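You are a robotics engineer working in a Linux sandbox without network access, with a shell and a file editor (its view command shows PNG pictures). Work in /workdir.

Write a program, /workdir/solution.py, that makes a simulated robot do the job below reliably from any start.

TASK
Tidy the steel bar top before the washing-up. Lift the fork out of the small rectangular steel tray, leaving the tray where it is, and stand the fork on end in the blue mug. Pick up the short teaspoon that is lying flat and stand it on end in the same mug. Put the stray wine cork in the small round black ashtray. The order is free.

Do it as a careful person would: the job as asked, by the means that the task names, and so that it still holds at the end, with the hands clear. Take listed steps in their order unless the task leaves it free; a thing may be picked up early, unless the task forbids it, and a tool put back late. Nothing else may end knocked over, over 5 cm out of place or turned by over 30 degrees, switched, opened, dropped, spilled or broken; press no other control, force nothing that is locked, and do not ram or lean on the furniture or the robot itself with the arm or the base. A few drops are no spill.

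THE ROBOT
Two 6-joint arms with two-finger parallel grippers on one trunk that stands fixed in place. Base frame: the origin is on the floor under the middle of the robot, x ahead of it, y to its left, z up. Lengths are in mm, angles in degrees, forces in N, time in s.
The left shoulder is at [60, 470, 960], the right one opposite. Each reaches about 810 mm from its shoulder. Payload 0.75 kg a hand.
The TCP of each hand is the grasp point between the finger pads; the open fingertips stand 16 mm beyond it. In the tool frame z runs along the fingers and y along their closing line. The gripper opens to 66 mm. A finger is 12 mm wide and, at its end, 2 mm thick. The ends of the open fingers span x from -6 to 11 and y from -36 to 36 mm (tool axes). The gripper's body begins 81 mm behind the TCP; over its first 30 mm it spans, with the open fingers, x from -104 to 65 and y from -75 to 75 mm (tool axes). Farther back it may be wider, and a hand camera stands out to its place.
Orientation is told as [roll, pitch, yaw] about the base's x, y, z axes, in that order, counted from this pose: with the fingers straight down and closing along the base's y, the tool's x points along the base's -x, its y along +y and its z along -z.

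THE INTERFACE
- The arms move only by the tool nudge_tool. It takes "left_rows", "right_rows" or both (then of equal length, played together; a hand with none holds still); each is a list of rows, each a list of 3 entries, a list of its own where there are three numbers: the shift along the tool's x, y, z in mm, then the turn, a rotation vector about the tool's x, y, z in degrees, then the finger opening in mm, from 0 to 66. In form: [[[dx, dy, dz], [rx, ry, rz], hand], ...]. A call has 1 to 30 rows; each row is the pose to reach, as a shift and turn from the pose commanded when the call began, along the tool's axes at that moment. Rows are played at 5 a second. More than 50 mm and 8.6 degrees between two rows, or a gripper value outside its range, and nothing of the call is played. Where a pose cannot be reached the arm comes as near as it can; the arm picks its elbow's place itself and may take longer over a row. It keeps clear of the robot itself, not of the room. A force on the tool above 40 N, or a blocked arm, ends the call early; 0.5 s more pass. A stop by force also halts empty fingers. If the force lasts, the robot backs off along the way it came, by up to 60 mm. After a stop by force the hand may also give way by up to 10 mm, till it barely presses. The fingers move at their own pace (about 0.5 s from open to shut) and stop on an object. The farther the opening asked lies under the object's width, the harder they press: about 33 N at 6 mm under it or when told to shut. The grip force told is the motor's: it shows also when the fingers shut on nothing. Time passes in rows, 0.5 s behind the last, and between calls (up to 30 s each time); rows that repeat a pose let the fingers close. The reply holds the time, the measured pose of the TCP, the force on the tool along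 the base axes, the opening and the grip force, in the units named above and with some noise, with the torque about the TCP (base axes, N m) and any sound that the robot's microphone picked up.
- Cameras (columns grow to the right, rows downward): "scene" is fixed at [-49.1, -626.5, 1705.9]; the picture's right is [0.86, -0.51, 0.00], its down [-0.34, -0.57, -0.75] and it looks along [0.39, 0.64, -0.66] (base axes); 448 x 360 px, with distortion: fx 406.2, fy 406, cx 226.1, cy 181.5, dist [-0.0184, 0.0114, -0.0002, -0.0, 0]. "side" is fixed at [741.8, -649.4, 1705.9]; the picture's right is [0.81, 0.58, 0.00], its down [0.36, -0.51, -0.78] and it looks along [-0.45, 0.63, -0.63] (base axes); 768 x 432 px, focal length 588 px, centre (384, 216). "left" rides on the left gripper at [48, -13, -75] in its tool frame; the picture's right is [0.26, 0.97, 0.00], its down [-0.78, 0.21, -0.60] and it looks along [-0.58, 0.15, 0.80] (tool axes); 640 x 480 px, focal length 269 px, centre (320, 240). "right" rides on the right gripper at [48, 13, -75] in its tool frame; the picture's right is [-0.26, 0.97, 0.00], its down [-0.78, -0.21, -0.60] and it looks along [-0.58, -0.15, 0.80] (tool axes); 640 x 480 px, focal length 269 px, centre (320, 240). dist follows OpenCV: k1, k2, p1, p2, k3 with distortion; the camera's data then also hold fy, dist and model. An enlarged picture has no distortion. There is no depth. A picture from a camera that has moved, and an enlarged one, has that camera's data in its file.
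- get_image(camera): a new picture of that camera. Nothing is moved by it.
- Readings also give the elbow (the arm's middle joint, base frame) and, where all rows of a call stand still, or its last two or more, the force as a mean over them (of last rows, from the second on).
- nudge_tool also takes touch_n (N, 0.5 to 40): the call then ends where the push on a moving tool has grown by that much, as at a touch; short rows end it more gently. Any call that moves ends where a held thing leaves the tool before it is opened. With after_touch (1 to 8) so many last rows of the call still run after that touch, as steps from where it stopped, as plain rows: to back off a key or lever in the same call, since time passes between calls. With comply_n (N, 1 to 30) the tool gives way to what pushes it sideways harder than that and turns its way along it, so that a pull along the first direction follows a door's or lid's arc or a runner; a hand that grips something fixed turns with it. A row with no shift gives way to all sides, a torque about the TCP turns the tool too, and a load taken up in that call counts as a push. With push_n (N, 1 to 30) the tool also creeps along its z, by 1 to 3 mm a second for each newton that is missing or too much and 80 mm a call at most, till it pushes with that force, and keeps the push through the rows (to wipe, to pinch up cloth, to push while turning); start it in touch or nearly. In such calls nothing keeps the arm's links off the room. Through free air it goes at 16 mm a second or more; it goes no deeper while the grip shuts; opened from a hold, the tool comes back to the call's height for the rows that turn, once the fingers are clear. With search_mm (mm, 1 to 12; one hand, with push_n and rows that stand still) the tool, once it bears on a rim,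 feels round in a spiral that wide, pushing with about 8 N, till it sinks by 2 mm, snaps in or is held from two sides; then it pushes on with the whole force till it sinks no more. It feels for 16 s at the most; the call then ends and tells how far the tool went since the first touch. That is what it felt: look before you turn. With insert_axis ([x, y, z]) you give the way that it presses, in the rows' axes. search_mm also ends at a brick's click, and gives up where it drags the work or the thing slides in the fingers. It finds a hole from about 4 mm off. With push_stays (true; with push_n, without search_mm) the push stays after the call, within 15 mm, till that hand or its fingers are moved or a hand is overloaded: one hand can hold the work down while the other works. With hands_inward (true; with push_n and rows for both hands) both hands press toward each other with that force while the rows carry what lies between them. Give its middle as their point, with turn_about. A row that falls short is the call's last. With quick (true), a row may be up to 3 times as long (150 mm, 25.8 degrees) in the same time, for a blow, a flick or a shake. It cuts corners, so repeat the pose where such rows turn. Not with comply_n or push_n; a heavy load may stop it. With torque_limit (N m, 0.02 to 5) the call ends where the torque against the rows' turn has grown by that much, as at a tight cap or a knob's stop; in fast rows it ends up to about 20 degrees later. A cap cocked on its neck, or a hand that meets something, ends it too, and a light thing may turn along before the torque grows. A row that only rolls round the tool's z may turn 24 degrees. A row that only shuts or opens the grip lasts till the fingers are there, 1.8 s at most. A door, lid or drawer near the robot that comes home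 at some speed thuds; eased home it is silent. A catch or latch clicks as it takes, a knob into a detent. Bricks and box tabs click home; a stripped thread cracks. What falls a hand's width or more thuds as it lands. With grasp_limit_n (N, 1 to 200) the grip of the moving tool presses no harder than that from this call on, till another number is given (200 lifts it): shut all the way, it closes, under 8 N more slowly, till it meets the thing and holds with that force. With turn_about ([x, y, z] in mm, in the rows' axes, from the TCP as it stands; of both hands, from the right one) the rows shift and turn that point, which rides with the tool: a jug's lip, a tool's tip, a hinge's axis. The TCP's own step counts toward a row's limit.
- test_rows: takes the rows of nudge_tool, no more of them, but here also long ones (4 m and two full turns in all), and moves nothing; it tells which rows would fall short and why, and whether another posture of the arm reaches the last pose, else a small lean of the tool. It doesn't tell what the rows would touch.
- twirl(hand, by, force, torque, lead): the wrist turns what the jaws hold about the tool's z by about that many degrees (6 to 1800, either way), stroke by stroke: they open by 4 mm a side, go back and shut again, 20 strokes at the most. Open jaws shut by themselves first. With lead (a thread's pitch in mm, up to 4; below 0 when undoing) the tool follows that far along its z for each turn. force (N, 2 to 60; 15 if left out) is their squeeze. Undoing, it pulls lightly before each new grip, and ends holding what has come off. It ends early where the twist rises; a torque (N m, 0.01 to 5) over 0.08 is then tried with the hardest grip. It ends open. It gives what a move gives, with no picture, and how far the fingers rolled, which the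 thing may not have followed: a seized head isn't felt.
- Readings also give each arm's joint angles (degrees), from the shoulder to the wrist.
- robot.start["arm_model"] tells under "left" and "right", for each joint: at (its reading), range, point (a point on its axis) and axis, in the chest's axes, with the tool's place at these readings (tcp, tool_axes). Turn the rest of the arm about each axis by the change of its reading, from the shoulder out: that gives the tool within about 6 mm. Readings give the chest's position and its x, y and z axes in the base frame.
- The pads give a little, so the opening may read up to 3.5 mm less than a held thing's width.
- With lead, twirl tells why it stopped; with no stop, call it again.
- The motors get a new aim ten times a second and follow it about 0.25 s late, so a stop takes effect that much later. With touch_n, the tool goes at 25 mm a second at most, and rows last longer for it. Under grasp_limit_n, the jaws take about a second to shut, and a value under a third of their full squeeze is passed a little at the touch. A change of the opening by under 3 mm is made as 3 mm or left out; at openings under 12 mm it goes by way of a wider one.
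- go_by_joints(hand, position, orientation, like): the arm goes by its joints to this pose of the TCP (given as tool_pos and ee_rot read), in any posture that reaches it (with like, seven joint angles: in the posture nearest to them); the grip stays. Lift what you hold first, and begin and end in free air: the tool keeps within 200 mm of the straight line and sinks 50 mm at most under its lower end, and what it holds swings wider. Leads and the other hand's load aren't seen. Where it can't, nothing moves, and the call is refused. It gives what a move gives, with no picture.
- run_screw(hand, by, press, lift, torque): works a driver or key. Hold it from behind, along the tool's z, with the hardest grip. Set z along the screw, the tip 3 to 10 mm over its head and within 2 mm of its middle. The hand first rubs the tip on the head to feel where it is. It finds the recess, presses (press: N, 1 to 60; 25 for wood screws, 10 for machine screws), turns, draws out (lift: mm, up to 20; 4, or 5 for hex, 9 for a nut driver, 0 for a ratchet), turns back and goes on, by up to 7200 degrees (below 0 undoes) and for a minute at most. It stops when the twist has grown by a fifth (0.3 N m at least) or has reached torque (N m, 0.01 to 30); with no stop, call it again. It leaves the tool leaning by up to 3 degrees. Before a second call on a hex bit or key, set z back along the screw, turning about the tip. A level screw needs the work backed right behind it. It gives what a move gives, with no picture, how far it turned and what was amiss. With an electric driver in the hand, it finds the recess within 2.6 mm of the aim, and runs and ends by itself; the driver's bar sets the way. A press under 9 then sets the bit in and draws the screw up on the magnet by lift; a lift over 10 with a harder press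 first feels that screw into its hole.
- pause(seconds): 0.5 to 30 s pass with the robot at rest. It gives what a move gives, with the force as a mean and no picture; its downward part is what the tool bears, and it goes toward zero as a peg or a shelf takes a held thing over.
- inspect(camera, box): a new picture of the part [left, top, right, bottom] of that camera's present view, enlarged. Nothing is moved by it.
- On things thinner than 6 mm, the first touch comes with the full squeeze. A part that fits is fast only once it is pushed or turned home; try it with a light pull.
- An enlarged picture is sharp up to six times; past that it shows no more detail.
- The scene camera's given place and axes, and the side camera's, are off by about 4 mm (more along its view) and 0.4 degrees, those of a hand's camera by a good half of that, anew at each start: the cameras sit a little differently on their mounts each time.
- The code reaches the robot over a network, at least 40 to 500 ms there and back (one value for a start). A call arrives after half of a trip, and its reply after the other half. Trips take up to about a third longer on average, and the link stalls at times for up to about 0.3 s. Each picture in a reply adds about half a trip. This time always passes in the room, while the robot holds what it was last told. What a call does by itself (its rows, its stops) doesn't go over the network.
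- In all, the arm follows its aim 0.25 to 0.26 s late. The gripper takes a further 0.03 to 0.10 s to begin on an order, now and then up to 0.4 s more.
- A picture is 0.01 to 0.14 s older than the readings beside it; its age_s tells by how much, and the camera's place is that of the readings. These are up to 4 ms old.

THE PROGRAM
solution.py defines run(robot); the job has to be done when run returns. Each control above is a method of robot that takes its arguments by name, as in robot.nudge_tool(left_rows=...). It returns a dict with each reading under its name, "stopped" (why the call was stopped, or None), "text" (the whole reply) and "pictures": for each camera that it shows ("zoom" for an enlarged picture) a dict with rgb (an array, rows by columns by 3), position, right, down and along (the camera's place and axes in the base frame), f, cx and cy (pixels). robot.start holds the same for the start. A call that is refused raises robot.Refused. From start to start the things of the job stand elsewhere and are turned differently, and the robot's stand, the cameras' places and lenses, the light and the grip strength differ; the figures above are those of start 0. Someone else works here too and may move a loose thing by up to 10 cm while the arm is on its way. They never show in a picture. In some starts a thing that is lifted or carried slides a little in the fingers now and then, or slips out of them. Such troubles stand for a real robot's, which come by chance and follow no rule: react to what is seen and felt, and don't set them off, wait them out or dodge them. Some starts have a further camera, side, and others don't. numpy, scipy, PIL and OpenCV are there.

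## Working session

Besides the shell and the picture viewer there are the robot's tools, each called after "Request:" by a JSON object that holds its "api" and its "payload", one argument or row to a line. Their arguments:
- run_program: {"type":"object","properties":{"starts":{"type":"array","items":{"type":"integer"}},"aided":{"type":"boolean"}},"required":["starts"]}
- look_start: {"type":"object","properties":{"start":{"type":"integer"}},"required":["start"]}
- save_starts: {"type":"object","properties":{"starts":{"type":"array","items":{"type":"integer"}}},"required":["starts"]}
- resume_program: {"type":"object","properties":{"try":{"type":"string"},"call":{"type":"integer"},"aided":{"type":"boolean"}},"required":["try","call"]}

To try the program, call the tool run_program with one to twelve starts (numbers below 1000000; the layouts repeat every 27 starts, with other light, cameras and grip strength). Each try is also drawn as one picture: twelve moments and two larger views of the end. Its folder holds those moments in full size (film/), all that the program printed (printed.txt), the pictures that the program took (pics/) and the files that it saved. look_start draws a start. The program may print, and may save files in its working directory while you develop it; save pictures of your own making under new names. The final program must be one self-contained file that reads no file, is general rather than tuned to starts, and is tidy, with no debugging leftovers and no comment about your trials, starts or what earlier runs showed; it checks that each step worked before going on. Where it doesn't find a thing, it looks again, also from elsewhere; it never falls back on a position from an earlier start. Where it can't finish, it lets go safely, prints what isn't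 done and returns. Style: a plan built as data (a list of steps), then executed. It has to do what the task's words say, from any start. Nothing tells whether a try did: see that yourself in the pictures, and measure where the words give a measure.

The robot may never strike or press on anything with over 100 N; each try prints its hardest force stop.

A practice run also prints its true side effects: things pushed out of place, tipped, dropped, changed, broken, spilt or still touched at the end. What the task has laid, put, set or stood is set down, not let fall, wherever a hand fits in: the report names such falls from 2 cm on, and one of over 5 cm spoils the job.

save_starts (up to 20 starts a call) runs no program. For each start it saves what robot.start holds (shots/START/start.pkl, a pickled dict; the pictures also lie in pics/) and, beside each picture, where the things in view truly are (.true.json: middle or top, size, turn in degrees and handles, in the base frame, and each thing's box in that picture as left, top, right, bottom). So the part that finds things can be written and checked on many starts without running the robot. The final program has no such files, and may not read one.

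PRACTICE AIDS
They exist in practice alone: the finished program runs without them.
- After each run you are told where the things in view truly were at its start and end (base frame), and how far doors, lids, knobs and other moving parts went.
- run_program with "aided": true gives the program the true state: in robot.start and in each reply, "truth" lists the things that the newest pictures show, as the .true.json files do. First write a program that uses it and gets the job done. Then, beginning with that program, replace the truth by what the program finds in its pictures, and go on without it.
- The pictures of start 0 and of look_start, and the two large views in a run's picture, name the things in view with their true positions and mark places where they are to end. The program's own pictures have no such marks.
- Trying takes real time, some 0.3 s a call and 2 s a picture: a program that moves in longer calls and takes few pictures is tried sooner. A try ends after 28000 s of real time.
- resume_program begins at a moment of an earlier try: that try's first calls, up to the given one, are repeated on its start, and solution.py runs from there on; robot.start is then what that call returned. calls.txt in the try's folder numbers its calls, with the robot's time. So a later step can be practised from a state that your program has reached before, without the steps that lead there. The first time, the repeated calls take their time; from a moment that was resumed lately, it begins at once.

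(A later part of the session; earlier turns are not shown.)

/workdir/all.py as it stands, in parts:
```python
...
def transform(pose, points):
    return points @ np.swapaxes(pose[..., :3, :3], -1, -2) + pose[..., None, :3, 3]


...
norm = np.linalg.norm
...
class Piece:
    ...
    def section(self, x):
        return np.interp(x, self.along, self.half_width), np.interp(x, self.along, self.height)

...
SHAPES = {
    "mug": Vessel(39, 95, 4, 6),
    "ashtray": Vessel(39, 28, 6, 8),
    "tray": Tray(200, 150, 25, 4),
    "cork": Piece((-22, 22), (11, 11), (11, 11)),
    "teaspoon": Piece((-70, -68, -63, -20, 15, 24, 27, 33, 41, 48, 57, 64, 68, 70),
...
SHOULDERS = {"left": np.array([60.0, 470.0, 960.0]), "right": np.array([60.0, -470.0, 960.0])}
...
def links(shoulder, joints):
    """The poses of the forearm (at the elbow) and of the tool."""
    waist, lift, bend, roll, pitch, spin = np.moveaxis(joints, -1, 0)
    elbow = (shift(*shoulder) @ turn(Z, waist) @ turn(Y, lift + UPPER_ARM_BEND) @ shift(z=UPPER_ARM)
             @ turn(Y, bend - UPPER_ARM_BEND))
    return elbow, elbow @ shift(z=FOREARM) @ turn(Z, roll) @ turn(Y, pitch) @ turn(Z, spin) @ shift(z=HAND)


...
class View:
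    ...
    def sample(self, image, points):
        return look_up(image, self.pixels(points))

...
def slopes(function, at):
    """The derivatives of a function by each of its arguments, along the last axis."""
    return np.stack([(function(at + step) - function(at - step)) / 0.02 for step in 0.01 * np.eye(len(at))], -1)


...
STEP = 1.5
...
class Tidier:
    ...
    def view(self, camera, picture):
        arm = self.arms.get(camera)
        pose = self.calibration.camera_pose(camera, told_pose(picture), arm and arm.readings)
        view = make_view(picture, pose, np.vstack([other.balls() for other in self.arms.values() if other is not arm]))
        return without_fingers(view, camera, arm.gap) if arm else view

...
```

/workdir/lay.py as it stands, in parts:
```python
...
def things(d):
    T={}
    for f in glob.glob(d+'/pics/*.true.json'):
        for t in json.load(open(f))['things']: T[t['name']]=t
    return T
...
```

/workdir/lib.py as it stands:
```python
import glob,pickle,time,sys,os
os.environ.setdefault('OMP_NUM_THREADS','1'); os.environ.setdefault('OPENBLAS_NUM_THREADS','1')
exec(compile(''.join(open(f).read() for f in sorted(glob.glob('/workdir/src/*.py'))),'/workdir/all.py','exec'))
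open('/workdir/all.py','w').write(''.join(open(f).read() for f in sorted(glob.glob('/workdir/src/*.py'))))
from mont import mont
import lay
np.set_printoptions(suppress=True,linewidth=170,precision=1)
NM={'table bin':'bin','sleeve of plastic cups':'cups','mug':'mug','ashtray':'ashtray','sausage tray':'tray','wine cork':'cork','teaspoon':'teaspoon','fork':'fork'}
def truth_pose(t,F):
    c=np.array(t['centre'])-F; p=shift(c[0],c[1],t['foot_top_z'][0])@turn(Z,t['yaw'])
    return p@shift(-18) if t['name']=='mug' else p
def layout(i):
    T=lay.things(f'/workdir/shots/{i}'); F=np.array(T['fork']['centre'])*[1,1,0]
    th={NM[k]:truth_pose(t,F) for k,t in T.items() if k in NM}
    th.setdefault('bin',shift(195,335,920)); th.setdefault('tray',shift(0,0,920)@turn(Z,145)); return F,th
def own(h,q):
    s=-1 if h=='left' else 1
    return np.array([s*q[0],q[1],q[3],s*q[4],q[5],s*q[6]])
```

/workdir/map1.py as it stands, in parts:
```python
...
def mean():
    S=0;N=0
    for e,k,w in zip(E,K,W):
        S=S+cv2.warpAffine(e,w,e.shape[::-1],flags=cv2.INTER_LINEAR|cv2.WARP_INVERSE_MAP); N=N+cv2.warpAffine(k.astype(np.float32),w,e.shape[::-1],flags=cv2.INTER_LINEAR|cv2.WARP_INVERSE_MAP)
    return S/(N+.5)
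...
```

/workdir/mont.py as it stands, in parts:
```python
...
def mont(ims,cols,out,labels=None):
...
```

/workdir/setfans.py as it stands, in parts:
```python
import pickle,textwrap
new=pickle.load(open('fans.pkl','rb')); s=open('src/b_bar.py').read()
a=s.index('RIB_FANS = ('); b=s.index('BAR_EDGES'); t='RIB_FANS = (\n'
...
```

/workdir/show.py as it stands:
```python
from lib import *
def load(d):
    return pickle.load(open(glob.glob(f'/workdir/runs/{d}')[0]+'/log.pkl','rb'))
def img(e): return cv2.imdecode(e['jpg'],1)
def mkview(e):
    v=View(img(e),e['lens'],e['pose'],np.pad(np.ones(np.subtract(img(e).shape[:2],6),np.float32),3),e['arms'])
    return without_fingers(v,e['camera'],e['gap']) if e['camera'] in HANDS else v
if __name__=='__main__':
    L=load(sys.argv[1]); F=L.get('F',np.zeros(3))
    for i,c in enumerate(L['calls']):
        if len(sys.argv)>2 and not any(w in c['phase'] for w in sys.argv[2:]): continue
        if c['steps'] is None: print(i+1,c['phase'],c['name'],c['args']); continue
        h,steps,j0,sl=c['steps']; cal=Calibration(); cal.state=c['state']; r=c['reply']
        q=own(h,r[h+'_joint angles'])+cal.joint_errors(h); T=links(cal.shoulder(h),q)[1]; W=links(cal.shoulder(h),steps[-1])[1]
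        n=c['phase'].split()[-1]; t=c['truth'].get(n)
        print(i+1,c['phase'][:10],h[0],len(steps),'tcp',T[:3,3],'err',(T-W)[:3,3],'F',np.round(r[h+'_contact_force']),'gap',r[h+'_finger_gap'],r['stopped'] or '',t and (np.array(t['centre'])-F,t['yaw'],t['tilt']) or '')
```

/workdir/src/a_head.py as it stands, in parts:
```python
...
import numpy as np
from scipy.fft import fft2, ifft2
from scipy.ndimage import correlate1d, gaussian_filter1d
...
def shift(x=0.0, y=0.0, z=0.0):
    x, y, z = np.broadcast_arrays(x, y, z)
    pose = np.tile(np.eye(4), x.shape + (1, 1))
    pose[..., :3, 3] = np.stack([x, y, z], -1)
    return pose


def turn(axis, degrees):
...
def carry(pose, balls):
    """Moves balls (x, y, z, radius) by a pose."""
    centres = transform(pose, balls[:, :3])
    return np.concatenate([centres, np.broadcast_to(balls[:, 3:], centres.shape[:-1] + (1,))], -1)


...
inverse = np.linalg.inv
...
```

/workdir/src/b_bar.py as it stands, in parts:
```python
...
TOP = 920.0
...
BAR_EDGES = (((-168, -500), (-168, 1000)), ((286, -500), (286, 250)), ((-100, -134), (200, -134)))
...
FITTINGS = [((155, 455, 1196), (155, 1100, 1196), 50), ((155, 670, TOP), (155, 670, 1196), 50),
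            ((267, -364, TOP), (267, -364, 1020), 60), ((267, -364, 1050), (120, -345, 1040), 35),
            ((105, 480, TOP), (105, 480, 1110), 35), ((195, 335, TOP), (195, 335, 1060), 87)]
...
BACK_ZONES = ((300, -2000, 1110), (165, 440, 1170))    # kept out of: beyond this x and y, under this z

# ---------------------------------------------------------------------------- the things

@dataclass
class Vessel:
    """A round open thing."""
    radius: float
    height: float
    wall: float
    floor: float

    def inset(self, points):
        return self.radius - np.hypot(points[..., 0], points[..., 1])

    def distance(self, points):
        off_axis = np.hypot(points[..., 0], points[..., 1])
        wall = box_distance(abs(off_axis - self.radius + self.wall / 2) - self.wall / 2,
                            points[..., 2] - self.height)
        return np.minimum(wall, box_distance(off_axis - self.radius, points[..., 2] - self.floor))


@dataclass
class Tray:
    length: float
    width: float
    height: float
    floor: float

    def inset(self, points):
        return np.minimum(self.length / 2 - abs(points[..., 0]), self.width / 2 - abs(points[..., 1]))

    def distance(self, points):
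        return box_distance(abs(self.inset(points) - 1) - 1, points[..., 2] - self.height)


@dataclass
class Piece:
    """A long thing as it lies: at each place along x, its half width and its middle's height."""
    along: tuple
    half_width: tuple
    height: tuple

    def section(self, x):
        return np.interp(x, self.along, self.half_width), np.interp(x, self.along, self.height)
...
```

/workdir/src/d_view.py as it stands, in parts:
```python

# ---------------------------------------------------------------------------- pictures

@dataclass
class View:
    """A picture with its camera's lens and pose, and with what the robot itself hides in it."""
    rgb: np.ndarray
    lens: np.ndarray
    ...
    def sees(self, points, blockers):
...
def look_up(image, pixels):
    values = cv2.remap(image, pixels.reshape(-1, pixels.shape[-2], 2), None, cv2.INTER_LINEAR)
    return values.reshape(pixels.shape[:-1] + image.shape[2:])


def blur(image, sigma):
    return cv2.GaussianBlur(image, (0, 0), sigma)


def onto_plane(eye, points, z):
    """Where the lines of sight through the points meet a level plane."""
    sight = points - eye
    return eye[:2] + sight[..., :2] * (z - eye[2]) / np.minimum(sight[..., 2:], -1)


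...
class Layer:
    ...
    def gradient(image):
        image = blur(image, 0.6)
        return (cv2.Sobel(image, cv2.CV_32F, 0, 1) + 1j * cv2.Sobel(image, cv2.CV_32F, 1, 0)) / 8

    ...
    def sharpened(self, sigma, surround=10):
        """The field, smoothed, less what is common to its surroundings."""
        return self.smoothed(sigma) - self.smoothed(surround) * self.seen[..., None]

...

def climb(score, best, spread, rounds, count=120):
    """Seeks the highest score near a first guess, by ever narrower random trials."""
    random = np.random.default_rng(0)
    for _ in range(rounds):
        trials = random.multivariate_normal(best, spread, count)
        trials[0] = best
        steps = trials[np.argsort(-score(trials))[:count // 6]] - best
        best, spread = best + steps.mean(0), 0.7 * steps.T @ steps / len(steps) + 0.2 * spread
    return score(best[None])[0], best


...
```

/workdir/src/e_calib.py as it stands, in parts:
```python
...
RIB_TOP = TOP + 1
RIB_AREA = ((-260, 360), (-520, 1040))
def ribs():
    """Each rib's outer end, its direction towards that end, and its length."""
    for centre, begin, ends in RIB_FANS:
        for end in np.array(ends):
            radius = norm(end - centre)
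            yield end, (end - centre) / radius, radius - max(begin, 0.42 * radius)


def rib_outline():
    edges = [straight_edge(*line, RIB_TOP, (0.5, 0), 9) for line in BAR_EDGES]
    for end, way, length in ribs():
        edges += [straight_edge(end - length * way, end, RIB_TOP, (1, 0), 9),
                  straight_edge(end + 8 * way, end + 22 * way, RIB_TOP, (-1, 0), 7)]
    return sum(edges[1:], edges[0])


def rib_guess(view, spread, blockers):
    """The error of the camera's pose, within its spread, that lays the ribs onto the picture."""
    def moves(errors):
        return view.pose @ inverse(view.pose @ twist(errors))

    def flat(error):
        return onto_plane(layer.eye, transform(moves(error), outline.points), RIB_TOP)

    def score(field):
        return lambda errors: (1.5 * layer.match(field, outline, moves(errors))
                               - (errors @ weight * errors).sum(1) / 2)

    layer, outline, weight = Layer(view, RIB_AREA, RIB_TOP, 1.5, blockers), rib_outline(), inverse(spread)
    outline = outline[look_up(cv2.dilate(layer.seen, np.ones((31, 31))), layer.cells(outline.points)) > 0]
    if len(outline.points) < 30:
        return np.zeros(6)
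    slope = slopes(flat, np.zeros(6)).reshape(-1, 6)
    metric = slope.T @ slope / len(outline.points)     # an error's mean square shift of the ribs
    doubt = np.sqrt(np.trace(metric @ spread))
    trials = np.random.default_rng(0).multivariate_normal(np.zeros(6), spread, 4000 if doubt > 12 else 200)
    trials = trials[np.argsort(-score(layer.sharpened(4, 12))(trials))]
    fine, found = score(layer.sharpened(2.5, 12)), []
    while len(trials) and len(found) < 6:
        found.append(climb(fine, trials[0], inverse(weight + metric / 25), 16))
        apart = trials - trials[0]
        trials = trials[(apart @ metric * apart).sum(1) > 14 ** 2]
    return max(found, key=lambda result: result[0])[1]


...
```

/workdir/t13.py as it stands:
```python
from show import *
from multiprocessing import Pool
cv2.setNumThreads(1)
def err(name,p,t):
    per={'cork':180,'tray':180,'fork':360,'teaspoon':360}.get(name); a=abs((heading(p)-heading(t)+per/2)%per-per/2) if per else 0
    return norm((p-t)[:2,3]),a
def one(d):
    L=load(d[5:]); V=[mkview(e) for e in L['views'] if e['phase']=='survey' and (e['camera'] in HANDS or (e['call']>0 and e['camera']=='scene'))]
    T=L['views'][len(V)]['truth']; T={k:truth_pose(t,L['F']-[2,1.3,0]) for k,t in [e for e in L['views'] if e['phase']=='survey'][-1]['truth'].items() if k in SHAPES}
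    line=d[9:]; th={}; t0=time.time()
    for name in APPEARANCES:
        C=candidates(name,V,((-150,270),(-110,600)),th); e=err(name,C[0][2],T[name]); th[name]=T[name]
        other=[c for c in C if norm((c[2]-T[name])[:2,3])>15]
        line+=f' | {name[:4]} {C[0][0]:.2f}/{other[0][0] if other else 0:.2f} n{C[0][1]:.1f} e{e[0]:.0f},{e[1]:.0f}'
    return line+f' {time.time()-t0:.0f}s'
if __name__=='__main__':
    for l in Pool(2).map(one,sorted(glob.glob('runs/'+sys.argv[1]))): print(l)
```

```bash
cd /workdir && python show.py 008_start3 | grep -n -B3 -A2 -i "stop\|force" | cut -c1-250; python - <<'EOF'
from show import *
for d in sorted(glob.glob('runs/008*'))+['runs/006_start0']:
    L=load(d[5:]); out=[]
    for c in L['calls']:
        if c['steps'] is None: continue
        h=c['steps'][0]; r=c['reply']; q=own(h,r[h+'_joint angles'])
        out.append((q[2],norm(r[h+'_contact_force']),c['steps'][1][:,2].min(),bool(r['stopped'])))
    out=np.array(out); s=out[out[:,2]<50]
    print(d,[(int(a),int(b),int(c),int(e)) for a,b,c,e in s])
EOF
```

```text
43-43 pick teasp r 14 tcp [-60.  170.5 990.8] err [ 1.1 -0.4 -0.4] F [ 8. 11.  8.] gap 66.1  (array([-87., 164., 928.]), -165.0, 1)
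44-44 pick teaspoon get_image {'camera': 'right'}
45-45 pick teasp r 6 tcp [-57.6 171.1 952.2] err [-0.5 -0.9 -9.3] F [21. 31.  6.] gap 30.0  (array([-87., 164., 928.]), -165.0, 1)
46:46 pick teasp r 5 tcp [-57.9 170.7 949.8] err [-4.1 -2.2  6.2] F [-16. -23.  -9.] gap 30.0 stopped in row 3 (right hand): the force on the tool passed its limit at 40 N (the readings are from after the stop); the commanded pose is now the measured
47-47 pick teasp r 1 tcp [-58.2 170.9 950.3] err [-0.3  0.2  0.5] F [-13. -21.  -7.] gap 30.0  (array([-87., 164., 928.]), -165.0, 1)
48-48 pick teasp r 8 tcp [-63.6 169.1 998.3] err [ 0.8 -0.9 -1.7] F [-16. -26. -11.] gap 30.0  (array([-87., 164., 928.]), -165.0, 1)
49-49 pick teasp r 1 tcp [-64.2 169.9 997.8] err [-0.6  0.8 -0.5] F [-10. -17.  -5.] gap 66.1  (array([-87., 164., 928.]), -165.0, 1)
50-50 pick fork l 5 tcp [-166.4  651.9 1182. ] err [ 5.3 -0.8 -5.1] F [-6.  0. -7.] gap 65.4  (array([  0.,   0., 935.]), 178.0, 0)
51:51 pick fork r 18 tcp [ -34.3  114.2 1021.5] err [-26.   93.5 -29.8] F [-22. -27. -13.] gap 66.1 stopped in row 9 (right hand): the force on the tool passed its limit at 40 N (the readings are from after the stop); the commanded pose is now the me
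52-52 pick fork r 1 tcp [ -35.3  115.9 1021.6] err [-1.1  1.7  0.1] F [ -7. -10.  -3.] gap 30.0  (array([  0.,   0., 935.]), 178.0, 0)
53-53 pick fork r 19 tcp [-175.1 -284.1 1189.1] err [-3.4  3.2  2. ] F [12.  2. 12.] gap 30.0  (array([  0.,   0., 935.]), 178.0, 0)
runs/008_start1 [(45, 27, 45, 0), (49, 9, 45, 0), (50, 8, 49, 0), (45, 10, 45, 0), (44, 7, 44, 0), (39, 23, 39, 0), (48, 23, 47, 0), (90, 12, 48, 0), (52, 29, 40, 0), (42, 26, 42, 0), (39, 17, 38, 0), (43, 9, 39, 0), (43, 9, 43, 0), (43, 11, 43, 0), (43, 25, 43, 0), (44, 18, 43, 0), (38, 9, 37, 0), (48, 9, 39, 0), (54, 7, 48, 0), (37, 9, 36, 0), (90, 11, 38, 0)]
runs/008_start2 [(69, 18, 46, 0), (45, 18, 44, 0), (89, 15, 45, 0)]
runs/008_start3 [(45, 15, 46, 0), (90, 16, 45, 0), (42, 32, 42, 0), (31, 15, 30, 0), (38, 37, 31, 0), (39, 29, 38, 1), (39, 25, 38, 0), (24, 32, 23, 0), (24, 20, 23, 0), (33, 36, 24, 1), (33, 12, 32, 0), (90, 16, 33, 0)]
runs/008_start4 [(43, 32, 43, 0), (63, 26, 44, 0), (40, 12, 42, 0), (56, 22, 42, 0)]
runs/008_start5 [(43, 21, 44, 0), (36, 18, 34, 0), (43, 32, 36, 0), (48, 31, 44, 0), (48, 29, 47, 0), (49, 22, 48, 0), (50, 29, 49, 0), (50, 26, 49, 0), (50, 3, 49, 0), (39, 30, 38, 0), (44, 22, 39, 0), (48, 16, 44, 0), (57, 5, 48, 0), (47, 7, 47, 0), (58, 25, 47, 0), (39, 18, 39, 0), (36, 7, 38, 0), (89, 13, 37, 0), (52, 26, 40, 0)]
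runs/008_start6 [(67, 22, 37, 0), (46, 27, 45, 0), (31, 10, 33, 0), (41, 35, 32, 0), (43, 33, 41, 0), (44, 35, 44, 0), (44, 24, 45, 0), (44, 28, 45, 0), (44, 23, 45, 0), (34, 8, 35, 0), (43, 12, 35, 0), (43, 19, 43, 0), (43, 7, 43, 0), (57, 28, 44, 0), (47, 13, 47, 0), (47, 6, 47, 0), (63, 26, 48, 0)]
runs/008_start7 [(42, 26, 43, 0), (89, 13, 43, 0), (50, 23, 48, 0), (38, 34, 40, 0), (90, 15, 39, 0), (39, 13, 37, 0), (33, 29, 34, 0), (44, 27, 33, 0), (47, 29, 44, 0), (47, 27, 46, 0), (47, 24, 47, 0), (48, 28, 47, 0), (33, 31, 32, 0), (45, 18, 33, 0), (47, 22, 45, 0), (56, 4, 47, 0)]
runs/008_start8 [(76, 18, 39, 0), (39, 28, 39, 0), (44, 18, 40, 0), (49, 27, 45, 0), (46, 19, 47, 0), (39, 5, 40, 0), (49, 9, 40, 0), (56, 6, 46, 1), (49, 8, 49, 0), (49, 6, 49, 0), (89, 13, 49, 0)]
runs/006_start0 [(72, 19, 44, 0), (43, 11, 42, 0), (33, 28, 34, 0), (41, 19, 34, 0), (42, 4, 41, 0), (43, 19, 42, 0), (41, 10, 42, 0), (43, 30, 41, 0), (44, 24, 43, 0), (43, 27, 43, 0), (34, 10, 35, 0), (33, 11, 34, 0), (56, 25, 33, 0), (38, 26, 37, 0), (37, 24, 37, 0), (58, 6, 38, 0)]
```

```bash
cd /workdir && cat > t14.py <<'EOF'
from show import *
def jac(h,q):
    T=links(SHOULDERS[h],q)[1]
    def f(x):
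        P=links(SHOULDERS[h],x)[1]; return np.r_[(P-T)[:3,3]/1000,Rotation.from_matrix(P[:3,:3]@T[:3,:3].T).as_rotvec()]
    return slopes(f,q)*180/np.pi
R=[]
for d in sorted(glob.glob('runs/008*'))+['runs/006_start0']:
    L=load(d[5:]); 
    for k,c in enumerate(L['calls'][:-1]):
        if c['steps'] is None: continue
        h=c['steps'][0]; r=c['reply']; q=own(h,r[h+'_joint angles']); st=c['steps'][1]
        W=np.r_[r[h+'_contact_force'],r[h+'_torque']]; tau=jac(h,q).T@W
        if len(st)>4:
            dq=st[-1]-st[-5]
            R.append(np.r_[int(d[-1]),h=='left',q,tau,dq,W])
R=np.array(R); np.set_printoptions(precision=2)
for s in range(9):
  for h in (0,1):
    S=R[(R[:,0]==s)&(R[:,1]==h)]; line=f'{s} {h} '
    for j in range(5):
        p=S[S[:,14+j]>1.5,8+j]; n=S[S[:,14+j]<-1.5,8+j]
        line+=f' | j{j} +{np.median(p):5.2f} -{np.median(n):5.2f}'
    print(line)
S=R[(R[:,4]<48)]
for x in S[::3]: print(int(x[0]),int(x[1]),x[3:5].round(),'tau',x[9:11],'dq',x[15:17].round(1),'F',norm(x[20:23]).round())
EOF
python t14.py 2>/dev/null
```

```text
0 0  | j0 + 0.48 - 0.54 | j1 + 1.31 --0.35 | j2 +-3.63 - 2.84 | j3 +-0.19 --0.14 | j4 +-0.52 - 0.16
0 1  | j0 +-0.51 - 0.38 | j1 +-0.62 - 1.21 | j2 +-2.86 - 2.24 | j3 +-0.27 - 0.34 | j4 +-0.43 --0.42
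1 0  | j0 + 0.17 - 0.03 | j1 + 1.08 - 4.08 | j2 +-2.60 - 4.20 | j3 +-0.29 - 0.22 | j4 +-0.61 --0.04
1 1  | j0 + 0.02 - 0.43 | j1 + 1.48 --0.03 | j2 +-3.55 - 4.14 | j3 +-0.20 - 0.07 | j4 +-0.34 --0.19
2 0  | j0 +-0.83 - 0.47 | j1 + 1.18 - 0.37 | j2 +-2.16 - 2.73 | j3 + 0.18 --0.24 | j4 +-1.36 --0.14
2 1  | j0 +-0.21 - 0.09 | j1 + 1.38 --0.04 | j2 +-4.32 - 5.11 | j3 + 0.08 --0.32 | j4 +-1.17 - 2.02
3 0  | j0 + 0.91 --0.21 | j1 + 1.45 - 2.44 | j2 + 1.51 - 5.35 | j3 +-0.60 --0.02 | j4 + 1.31 - 3.85
3 1  | j0 +-0.41 - 0.39 | j1 + 1.33 - 0.85 | j2 +-3.85 - 1.97 | j3 + 0.07 --0.20 | j4 +-0.41 --0.31
4 0  | j0 + 1.58 - 0.80 | j1 + 0.71 --0.23 | j2 +-2.70 - 4.33 | j3 +-0.34 --0.01 | j4 +-2.83 - 1.63
4 1  | j0 +-0.34 - 0.26 | j1 + 0.73 - 0.56 | j2 +-3.68 - 2.54 | j3 +-0.05 --0.34 | j4 +-0.08 - 0.61
5 0  | j0 +-0.34 - 1.49 | j1 + 1.19 - 1.70 | j2 +-2.78 - 3.76 | j3 + 0.32 --0.32 | j4 +-2.35 --0.21
5 1  | j0 +-0.36 - 0.30 | j1 + 0.80 - 0.07 | j2 +-3.01 - 2.08 | j3 +-0.03 --0.38 | j4 +-0.51 - 0.82
6 0  | j0 +-0.81 - 1.00 | j1 + 0.39 - 0.16 | j2 +-4.38 - 5.17 | j3 +-0.07 - 0.02 | j4 +-3.22 --2.21
6 1  | j0 + 0.12 - 0.10 | j1 + 1.00 - 0.00 | j2 +-3.05 - 3.54 | j3 + 0.16 --0.38 | j4 +-0.21 --0.58
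7 0  | j0 + 1.82 - 0.42 | j1 + 1.21 --0.29 | j2 +-3.75 - 4.93 | j3 +-0.60 --0.10 | j4 +-2.49 - 0.66
7 1  | j0 +-0.19 - 0.15 | j1 + 1.68 - 1.62 | j2 +-3.40 - 3.63 | j3 +-0.08 - 0.00 | j4 +-0.48 - 0.04
8 0  | j0 + 0.95 - 0.34 | j1 + 0.76 - 0.27 | j2 +-3.89 - 3.15 | j3 +-0.69 - 0.36 | j4 +-0.94 --1.11
8 1  | j0 +-0.49 --2.28 | j1 + 0.45 - 3.48 | j2 +-2.50 - 4.17 | j3 + 0.33 --0.17 | j4 +-0.32 --0.27
1 1 [40. 45.] tau [2.87 6.28] dq [ 2.7 -2.8] F 27.0
1 1 [38. 40.] tau [1.11 3.9 ] dq [ 0.3 -0.1] F 23.0
1 0 [43. 43.] tau [-3.25 -2.93] dq [0.8 2.5] F 9.0
1 0 [38. 37.] tau [5.33 3.65] dq [-0.2 -1.8] F 9.0
3 0 [37. 43.] tau [3.95 7.78] dq [ 6.9 -5.3] F 33.0
3 0 [46. 40.] tau [5.24 7.47] dq [-0.5  2.4] F 30.0
4 1 [35. 43.] tau [3.94 7.58] dq [ 1.5 -2.1] F 32.0
5 0 [44. 36.] tau [1.93 3.94] dq [ 2.2 -1.7] F 19.0
5 0 [40. 45.] tau [ 0.46 -3.54] dq [-0.9  0.2] F 23.0
5 1 [19. 36.] tau [-1.11  0.57] dq [ 5.8 -1.5] F 7.0
6 0 [45. 41.] tau [-2.89 -7.63] dq [-1.1  6.2] F 36.0
6 0 [39. 44.] tau [ 0.95 -1.53] dq [ 0.1 -0.7] F 13.0
7 0 [37. 43.] tau [1.53 4.93] dq [ 8.1 -8.8] F 26.0
7 0 [44. 33.] tau [3.41 6.25] dq [ 1.1 -0.6] F 29.0
7 0 [44. 33.] tau [3.92 6.6 ] dq [ 1.5 -6.5] F 32.0
8 1 [36. 40.] tau [3.29 6.11] dq [ 1.4 -2.1] F 29.0
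8 1 [46. 40.] tau [-2.22 -0.93] dq [ 3.2 -0.3] F 5.0
0 0 [45. 41.] tau [-2.84 -4.71] dq [0.  3.8] F 20.0
0 0 [46. 42.] tau [0.74 2.38] dq [ 0.  -0.3] F 11.0
0 0 [42. 38.] tau [-2.27  1.54] dq [ 1.5 -1.7] F 27.0
```

```bash
cd /workdir && cat > t15.py <<'EOF'
from show import *
name=sys.argv[2]; ims=[]; lab=[]
for d in sorted(glob.glob('runs/'+sys.argv[1])):
    L=load(d[5:]); F=L['F']-[2,1.3,0]
    for e in L['views']:
        if e['call']==0 or name not in e['truth'] or not(e['phase']=='survey' or e['phase']=='pick '+name) or e['load']: continue
        v=mkview(e); P=truth_pose(e['truth'][name],F); h=int(SHAPES[name].along[-1])+15
        x,y=np.meshgrid(np.arange(-h,h,1.0),np.arange(-35,35,1.0)); z=SHAPES[name].section(x)[1]
        pts=transform(P,np.stack([x,y,z],-1).reshape(-1,3)).reshape(x.shape+(3,))
        if v.sample(v.free,pts).mean()<0.75: continue
        ims.append(v.sample(v.rgb,pts)[...,::-1]); lab.append(f"{d[-1]}:{e['n']}{e['camera'][:2]}")
mont(ims[:96],8,'v/a.png',lab)
EOF
python t15.py '008*' teaspoon
```

```text
(no output)
```

View /workdir/v/a.png

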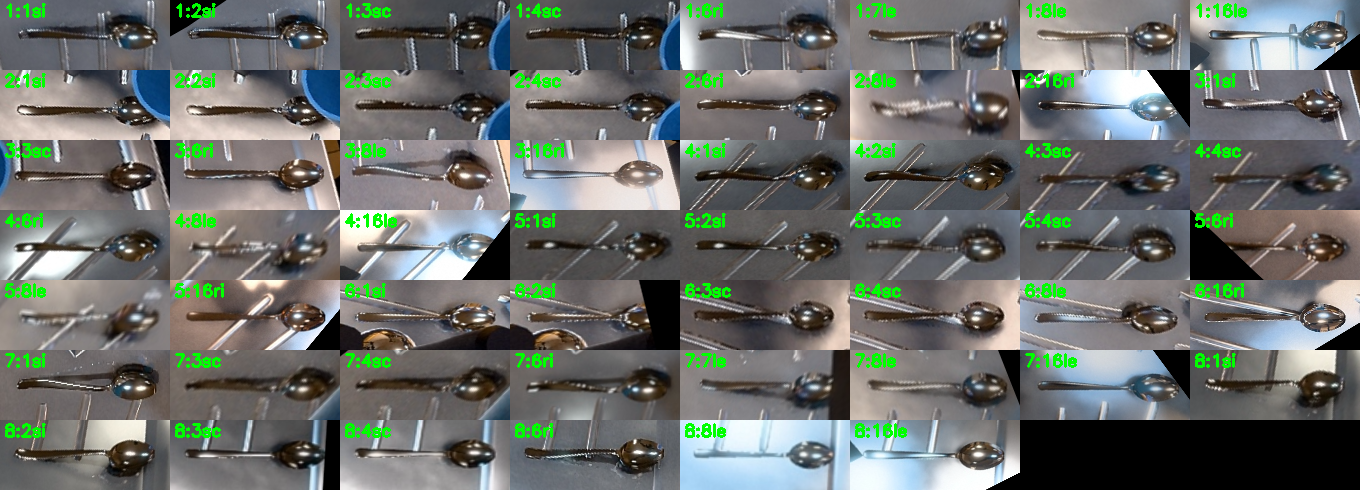

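```bash
cd /workdir && python t15.py '008*' cork && cp v/a.png v/b.png && python t15.py '008*' fork && python - <<'EOF'
import cv2,numpy as np
a=cv2.imread('/workdir/v/a.png'); b=cv2.imread('/workdir/v/b.png')
rows=[b[i*70:(i+1)*70] for i in range(b.shape[0]//70)]
while len(rows)%3: rows.append(rows[0]*0)
b=np.vstack([np.hstack(rows[i:i+3]) for i in range(0,len(rows),3)])
w=max(a.shape[1],b.shape[1]); pad=lambda x:np.pad(x,((0,0),(0,w-x.shape[1]),(0,0)))
cv2.imwrite('/workdir/v/a.png',np.vstack([pad(a),pad(b)]))
EOF
```

```text
(no output)
```

View /workdir/v/a.png

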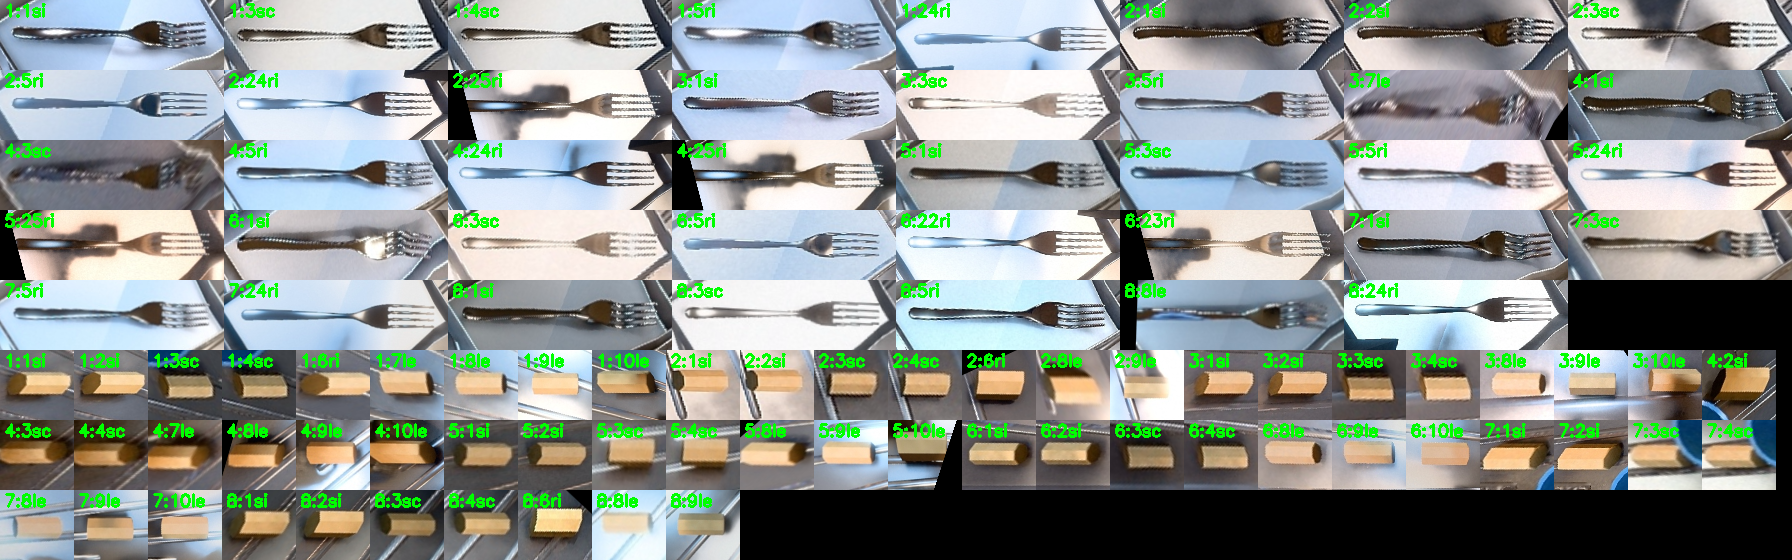

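```bash
cd /workdir && cp -r src src_v1 && python - <<'EOF'
import re
# ---- shapes
s=open('src/b_bar.py').read()
i=s.index('# ---------------------------------------------------------------------------- the things')
s=s[:i]+'''# ---------------------------------------------------------------------------- the things

def box_distance(*excess):
    """The signed distance from a box, given how far a point lies beyond its faces along each axis."""
    return np.sqrt(sum(np.maximum(e, 0) ** 2 for e in excess)) + np.minimum(np.maximum.reduce(excess), 0)


def rod_distance(points, start, end, radius):
    axis = np.subtract(end, start, dtype=np.float32)
    offset = points - np.float32(start)
    offset -= np.clip(offset @ axis / (axis @ axis), 0, 1)[..., None] * axis
    return np.sqrt(np.einsum("...i,...i", offset, offset)) - radius


def rod_balls(start, end, radius):
    count = 2 + int(norm(np.subtract(end, start)) / radius / 1.2)
    return np.linspace((*start, radius), (*end, radius), count)


def circle(radius, z, count=48):
    angle = np.arange(count) * 2 * np.pi / count
    return np.c_[radius * np.cos(angle), radius * np.sin(angle), np.full(count, z)]


def sides(length, width, z):
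    """The ends of a rectangle's four sides."""
    corners = np.array([(1, -1, 1), (1, 1, 1), (-1, 1, 1), (-1, -1, 1)]) * [length / 2, width / 2, z]
    return zip(corners, np.roll(corners, 1, 0))


@dataclass
class Dish:
    """An open thing with an upright wall; it is round unless it has a length."""
    width: float
    height: float
    wall: float
    floor: float
    length: float = None

    def inset(self, points):
        x, y = points[..., 0], points[..., 1]
        if self.length:
            return np.minimum(self.length / 2 - abs(x), self.width / 2 - abs(y))
        return self.width / 2 - np.hypot(x, y)

    def distance(self, points):
        return box_distance(abs(self.inset(points) - self.wall / 2) - self.wall / 2, points[..., 2] - self.height)

    def support(self, points):
        """The height at which it bears something laid over the points."""
        inset = self.inset(points)
        return np.select([inset > self.wall + 1, inset > -1], [self.floor, self.height])

    def balls(self):
        if self.length:
            return np.vstack([rod_balls(*side, 13) for side in sides(self.length, self.width, 15)])
        return np.c_[circle((self.width - self.wall) / 2, self.height - 9, 20), np.full(20, 9)]


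class Mug(Dish):
    HANDLE = (((45, 0, 75), (68, 0, 72), 9), ((68, 0, 72), (66, 0, 30), 9), ((66, 0, 30), (45, 0, 22), 9))

    def distance(self, points):
        return np.minimum.reduce([super().distance(points)] + [rod_distance(points, *rod) for rod in self.HANDLE])

    def balls(self):
        return np.vstack([rod_balls(*rod) for rod in (((0, 0, 16), (0, 0, 78), 43), *self.HANDLE)])


@dataclass
class Piece:
    """A long thing as it lies: at each place along x, its half width and its middle's height."""
    along: tuple
    half_width: tuple
    height: tuple

    def section(self, x):
        return np.interp(x, self.along, self.half_width), np.interp(x, self.along, self.height)

    def line(self, start, end, step, side=0.0, margin=0.0):
        """Points along it, so many half widths and a margin off its middle."""
        x = np.arange(start, end + 1, step)
        half_width, height = self.section(x)
        return np.c_[x, side * (half_width + margin), height]

    def distance(self, points):
        half_width, height = self.section(points[..., 0])
        return box_distance(abs(points[..., 0]) - self.along[-1], abs(points[..., 1]) - half_width,
                            points[..., 2] - height - np.minimum(half_width, height))

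    def balls(self):
        middle = self.line(self.along[0] + 6, self.along[-1] - 4, 8)
        return np.c_[middle, self.section(middle[:, 0])[0] + 3]


SHAPES = {
    "mug": Mug(78, 95, 4, 6),
    "ashtray": Dish(78, 28, 6, 8),
    "tray": Dish(150, 25, 2, 4, length=200),
    "cork": Piece((-22, 22), (11, 11), (11, 11)),
    "fork": Piece((-97.5, -94, -80, -27, 10, 18, 30, 41, 50, 75, 97.5),
                  (1.5, 5, 5.4, 4, 2.5, 3.2, 8.5, 11.5, 12, 11.5, 10.5),
                  (2, 2, 3, 7, 11, 11, 7, 3, 2, 8, 20)),
    "teaspoon": Piece((-70, -68, -63, -20, 15, 24, 27, 33, 41, 48, 57, 64, 68, 70),
                      (1, 3.2, 4.3, 3.6, 2.2, 2.5, 6.5, 11.3, 13.8, 14.3, 12.5, 9, 5.2, 1),
                      (2, 2, 2.5, 7, 11, 12, 12, 11, 10, 10, 10, 10, 10, 10)),
}


def room_distance(points, things):
    """The distance of points from everything but the bar's top."""
    gaps = [rod_distance(points, *rod) for rod in FITTINGS]
    gaps += [box_distance(x - points[..., 0], y - points[..., 1], points[..., 2] - z) for x, y, z in BACK_ZONES]
    gaps += [SHAPES[name].distance(transform(np.float32(inverse(pose)), points)) for name, pose in things.items()]
    return np.minimum.reduce(gaps)


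def blockers_of(things):
    """Balls that fill the fittings and the things, which hide what lies behind them."""
    return np.vstack([rod_balls(*rod) for rod in FITTINGS]
                     + [carry(pose, SHAPES[name].balls()) for name, pose in things.items()])


def resting_poses(name, places, things):
    """The poses of a thing at places (x, y, heading); a piece lies on the floors and rims under it."""
    poses = shift(places[:, 0], places[:, 1], TOP) @ turn(Z, places[:, 2])
    shape = SHAPES[name]
    if not isinstance(shape, Piece):
        return poses
    middle = shape.line(shape.along[0] + 2, shape.along[-1] - 2, 3)
    points, needed = transform(poses, middle), np.zeros((len(poses), len(middle)))
    for dish in {"tray", "ashtray"} & set(things):
        support = SHAPES[dish].support(transform(inverse(things[dish]), points))
        needed = np.maximum(needed, support - middle[:, 2] + middle[:, 2].min())
    pitches = np.array(sorted(range(-24, 25, 2), key=abs))
    lifts = (needed[:, None] + np.sin(np.radians(pitches))[:, None] * middle[:, 0]).max(2)
    return poses @ shift(z=lifts.min(1)) @ turn(Y, pitches[lifts.argmin(1)])
'''
open('src/b_bar.py','w').write(s)

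# ---- view
s=open('src/d_view.py').read()
i=s.index('@dataclass\nclass Outline'); j=s.index('def climb')
s=s[:i]+'''@dataclass
class Pattern:
    """Points by which a thing is known, the way its edge runs at each, and their weights as edge and as tint."""
    points: np.ndarray
    along: np.ndarray
    weight: np.ndarray

    def __getitem__(self, which):
        return Pattern(self.points[which], self.along[which], self.weight[which])


def joined(*patterns):
    return Pattern(*map(np.concatenate, zip(*(vars(pattern).values() for pattern in patterns))))


def trace(points, edge=0.0, tint=0.0):
    """The pattern of a line of points."""
    return Pattern(points, np.gradient(points, axis=0), np.tile(np.float32([edge, tint]), (len(points), 1)))


def straight(start, end, step):
    return np.linspace(start, end, max(2, round(norm(np.subtract(end, start)) / step)))


class Layer:
    """A view laid flat onto a level plane, as a field of edge directions and of a tint's excess."""

    def __init__(self, view, area, z, blockers, tint=(0, 0, 0), surround=15):
        self.eye, self.corner, self.z = view.pose[:3, 3], np.min(area, 1), z
        x, y = (np.arange(low, high, STEP) for low, high in area)
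        points = np.stack(np.broadcast_arrays(x[:, None], y, z), -1)
        seen = view.sees(points[2::4, 2::4], blockers).astype(np.float32)
        seen = cv2.erode(cv2.resize(seen, (len(y), len(x))), np.ones((3, 3))) > 0.99
        steep = norm(points[..., :2] - self.eye[:2], axis=-1) < 2.2 * (self.eye[2] - z)
        self.seen = np.float32(seen & steep)
        pixels_per_step = STEP * view.lens[0, 0] / max(1.3 * (self.eye[2] - z), 100)
        colour = view.sample(blur(np.float32(view.rgb), max(0.6, pixels_per_step / 2)), points)
        grey = blur(np.log(colour.mean(-1) + 40), 0.6)
        slope = (cv2.Sobel(grey, cv2.CV_32F, 0, 1) + 1j * cv2.Sobel(grey, cv2.CV_32F, 1, 0)) / 8
        edges = -slope ** 2 / (abs(slope) * (abs(slope) + 0.03) + 1e-9)
        edges = self.excess(edges.real, 10), self.excess(edges.imag, 10)
        tinted = self.excess(np.log(colour + OFFS) @ np.float32(tint), surround)
        self.field = np.float32(np.dstack([*edges, tinted / (abs(tinted) + SAT)]))

    def excess(self, image, surround):
        """What an image has over its surroundings, where it is seen."""
        mean = blur(image * self.seen, surround / STEP) / (blur(self.seen, surround / STEP) + 1e-3)
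        return (image - mean) * self.seen

    def cells(self, points):
        return np.float32((onto_plane(self.eye, points, self.z) - self.corner)[..., ::-1] / STEP)

    def match(self, field, pattern, poses):
        """For each pose of a pattern, how well it fits the field."""
        cells = self.cells(transform(poses, pattern.points))
        y, x = np.moveaxis(self.cells(transform(poses, pattern.points + pattern.along)) - cells, -1, 0)
        even, odd, tinted = np.moveaxis(look_up(field, cells), -1, 0)
        edges = (even * (x * x - y * y) + odd * 2 * x * y) / (x * x + y * y + 1e-6)
        return edges @ pattern.weight[:, 0] + tinted @ pattern.weight[:, 1]


'''+s[j:]
s=s.replace("# ---------------------------------------------------------------------------- pictures\n","# ---------------------------------------------------------------------------- pictures\n\nSTEP = 1.5      # between the cells of a picture laid flat\nOFFS, SAT = 20, 0.2\n\n")
open('src/d_view.py','w').write(s)

s=open('src/e_calib.py').read()
i=s.index('def rib_outline'); j=s.index('def rib_guess')
s=s[:i]+'''def rib_pattern():
    lines = [(*line, 0.5) for line in BAR_EDGES]
    for end, way, length in ribs():
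        lines += [(end - length * way, end, 1), (end + 8 * way, end + 26 * way, -1)]
    return joined(*(trace(straight((*start, RIB_TOP), (*end, RIB_TOP), 9), edge) for start, end, edge in lines))


'''+s[j:]
s=s.replace("layer, outline, weight = Layer(view, RIB_AREA, RIB_TOP, 1.5, blockers), rib_outline(), inverse(spread)","layer, outline, weight = Layer(view, RIB_AREA, RIB_TOP, blockers), rib_pattern(), inverse(spread)")
s=s.replace("outline","pattern").replace("layer.sharpened(4, 12)","blur(layer.field, 2.7)").replace("layer.sharpened(2.5, 12)","blur(layer.field, 1.7)")
s=s.replace("sides","normals")
open('src/e_calib.py','w').write(s)
EOF
cat > src/h_find.py <<'EOF'


# ---------------------------------------------------------------------------- finding things

DARK, WARM, BLUE = (-0.33, -0.33, -0.33), (1, 0, -1), (-1, 0.3, 0.7)    # weights of red, green and blue


def utensil_pattern(name, neck):
    """A utensil's edges, its dark middle and the brighter steel beside it and beyond its ends."""
    piece = SHAPES[name]
    tail, tip = piece.along[0], piece.along[-1]
    parts = [trace(piece.line(tail + 3, neck, 4), 0, 1), trace(piece.line(neck + 4, tip - 5, 3), 0, 0.7),
             trace(piece.line(tail - 16, tail - 5, 4), 0, -1), trace(piece.line(tip + 6, tip + 14, 4), 0, -1)]
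    for side in (-1, 1):
        parts += [trace(piece.line(tail + 3, neck, 4, side), 1), trace(piece.line(neck, tip - 2, 2.5, side), 1),
                  trace(piece.line(neck + 4, tip - 5, 3, 0.6 * side), 0, 0.7),
                  trace(piece.line(tail + 3, tip - 2, 4, side, 6), 0, -0.7),
                  trace(piece.line(tail - 18, tail - 5, 4, side, 2), -1)]
    return joined(*parts)


def cork_pattern():
    ridges = [trace(straight((-20, y, z + 11), (20, y, z + 11), 5), 0, 1) for y, z, _ in circle(9.5, 0, 8)]
    flanks = [trace(straight((-20, y, 11), (20, y, 11), 3), 1.5) for y in (-11, 11)]
    return joined(*ridges, *flanks, *(trace(straight(*side, 5), 0, -1) for side in sides(60, 36, 11)))


def mug_pattern():
    handle = [trace(straight(start, end, 4), 0, 1) for start, end, _ in Mug.HANDLE]
    return joined(trace(circle(39, 95), 1), trace(circle(35, 95), 0.7), trace(circle(37, 94), 0, 1),
                  trace(circle(37, 50), 0, 0.5), trace(circle(36, 3), 0, 1), trace(circle(22, 94, 24), 0, 0.5))


@dataclass
class Appearance:
    pattern: Pattern
    tint: tuple       # in which the thing differs from what lies round it
    surround: float   # and how far round it that reaches
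    level: float      # the height of its plainest parts
    turns: range      # the headings that look different
    enough: float     # the score from which a match is the thing


APPEARANCES = {
    "mug": Appearance(mug_pattern(), BLUE, 40, 95, range(1), 0.1),
    "ashtray": Appearance(joined(trace(circle(39, 27), 1), trace(circle(32, 27), 0.6), trace(circle(35.5, 27), 0, 1),
                                 trace(circle(36, 4), 0, 0.6), trace(circle(50, 18), 0, -0.5)),
                          DARK, 25, 22, range(1), 0.1),
    "tray": Appearance(joined(*(trace(straight(*side, 8), 1) for side in sides(198, 148, 25)),
                              *(trace(straight(*side, 8), 0.5) for side in sides(194, 144, 3))),
                       DARK, 15, 25, range(0, 180, 3), 0.1),
    "cork": Appearance(cork_pattern(), WARM, 20, 11, range(0, 180, 15), 0.1),
    "fork": Appearance(utensil_pattern("fork", 18), DARK, 12, 9, range(0, 360, 3), 0.1),
    "teaspoon": Appearance(utensil_pattern("teaspoon", 24), DARK, 12, 8, range(0, 360, 4), 0.1),
}


def rough_places(layers, appearance, area, count):
    """The places (x, y, heading) in an area where a pattern fits all the layers together best."""
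    pattern = appearance.pattern[abs(appearance.pattern.points[:, 2] - appearance.level) < 13]
    field = sum(blur(layer.field, 1.3)[::2, ::2] for layer in layers)
    field /= np.sqrt(1 + blur(sum(layer.seen[::2, ::2] for layer in layers), 5))[..., None]
    spectrum, scores = rfft2(field, axes=(0, 1)), []
    for angle in appearance.turns:
        cells = np.round(transform(turn(Z, angle), pattern.points)[:, :2] / (2 * STEP)).astype(int)
        double = 2 * (np.arctan2(pattern.along[:, 1], pattern.along[:, 0]) + np.radians(angle))
        kernel, (edge, tint) = np.zeros_like(field), pattern.weight.T
        np.add.at(kernel, tuple(cells.T), np.c_[edge * np.cos(double), edge * np.sin(double), tint])
        scores.append(irfft2((spectrum * rfft2(kernel, axes=(0, 1)).conj()).sum(-1), field.shape[:2]))
    places = layers[0].corner + 2 * STEP * np.moveaxis(np.indices(field.shape[:2]), 0, -1)
    within = ((places > np.min(area, 1)) & (places < np.max(area, 1))).all(-1)
    best, angles = np.max(scores, 0) * within, np.take(appearance.turns, np.argmax(scores, 0))
    peaks = np.flatnonzero(within & (best == cv2.dilate(best, np.ones((7, 7)))))
    peaks = peaks[np.argsort(-best.flat[peaks])[:count]]
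    return np.c_[places.reshape(-1, 2)[peaks], angles.flat[peaks]]


def candidates(name, views, area, things):
    appearance = APPEARANCES[name]
    pattern, blockers = appearance.pattern, blockers_of(things)
    reach = norm(pattern.points[:, :2], axis=1).max() + 20 + np.ptp(pattern.points[:, 2])
    layers = [Layer(view, np.add(area, [-reach, reach]), TOP + appearance.level, blockers, appearance.tint,
                    appearance.surround) for view in views]
    fields = [blur(layer.field, 0.8) for layer in layers]
    weights = abs(pattern.weight).sum(1)

    def score(places):
        poses = resting_poses(name, places, things)
        return sum(layer.match(field, pattern, poses) for layer, field in zip(layers, fields)) / weights.sum()

    found = []
    for place in rough_places(layers, appearance, area, 5):
        total, place = climb(score, place, np.diag([3.0, 3.0, 3.0]) ** 2, 8, 60)
        pose = resting_poses(name, place[None], things)[0]
        points = transform(pose, pattern.points)[None]
        seen = sum(look_up(layer.seen, layer.cells(points))[0] @ weights for layer in layers) / weights.sum()
        found.append((total / (seen + 0.25), seen, pose))
    return sorted(found, key=lambda match: -match[0] * np.sqrt(match[1]))


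def detect(name, views, area, things):
    """The pose of a thing whose middle lies in an area, or None if the views do not show it there."""
    found = candidates(name, views, area, things)
    return found[0][2] if found and found[0][0] > APPEARANCES[name].enough else None
EOF
sed -i 's/from scipy.fft import fft2, ifft2/from scipy.fft import irfft2, rfft2/' src/a_head.py
python t13.py '00[68]*'
```

```text
start0 | mug 0.38/0.17 n2.5 e3,0 | asht 0.31/0.14 n3.0 e2,0 | tray 0.21/0.14 n3.4 e1,0 | cork 0.34/0.15 n3.7 e1,1 | fork 0.25/0.13 n2.7 e3,1 | teas 0.16/0.12 n4.7 e4,2 6s
start1 | mug 0.46/0.12 n2.3 e3,0 | asht 0.34/0.10 n4.5 e2,0 | tray 0.26/0.18 n4.1 e2,0 | cork 0.39/0.15 n4.9 e0,2 | fork 0.29/0.21 n3.8 e3,0 | teas 0.18/0.21 n5.0 e3,1 6s
start2 | mug 0.43/0.18 n2.6 e5,0 | asht 0.36/0.20 n4.0 e1,0 | tray 0.33/0.17 n3.1 e2,1 | cork 0.39/0.18 n3.9 e2,0 | fork 0.33/0.17 n2.1 e3,2 | teas 0.23/0.16 n3.8 e0,0 6s
start3 | mug 0.38/0.10 n2.9 e3,0 | asht 0.36/0.23 n1.9 e1,0 | tray 0.23/0.13 n3.5 e2,0 | cork 0.33/0.21 n3.5 e1,1 | fork 0.19/0.12 n3.3 e5,1 | teas 0.21/0.19 n3.9 e5,3 6s
start4 | mug 0.42/0.21 n2.6 e7,0 | asht 0.36/0.11 n3.5 e4,0 | tray 0.22/0.11 n3.5 e3,0 | cork 0.30/0.18 n3.9 e3,4 | fork 0.19/0.14 n2.5 e4,1 | teas 0.15/0.11 n4.0 e13,1 6s
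start5 | mug 0.39/0.14 n2.2 e5,0 | asht 0.37/0.22 n3.6 e1,0 | tray 0.26/0.15 n3.1 e1,0 | cork 0.32/0.16 n3.0 e3,1 | fork 0.32/0.16 n2.2 e7,0 | teas 0.18/0.13 n3.8 e0,1 6s
start6 | mug 0.42/0.11 n2.9 e2,0 | asht 0.34/0.18 n4.0 e2,0 | tray 0.30/0.09 n2.7 e2,0 | cork 0.34/0.14 n3.0 e2,0 | fork 0.29/0.19 n2.2 e3,1 | teas 0.21/0.18 n3.6 e2,2 6s
start7 | mug 0.44/0.20 n2.6 e4,0 | asht 0.34/0.10 n2.0 e2,0 | tray 0.24/0.14 n3.6 e2,0 | cork 0.31/0.16 n2.9 e4,1 | fork 0.29/0.17 n2.7 e9,1 | teas 0.20/0.20 n4.6 e7,1 6s
start8 | mug 0.44/0.15 n3.0 e3,0 | asht 0.41/0.07 n3.0 e2,0 | tray 0.28/0.14 n3.4 e3,0 | cork 0.36/0.17 n3.9 e2,3 | fork 0.27/0.17 n3.1 e7,1 | teas 0.25/0.12 n4.0 e4,1 6s
```

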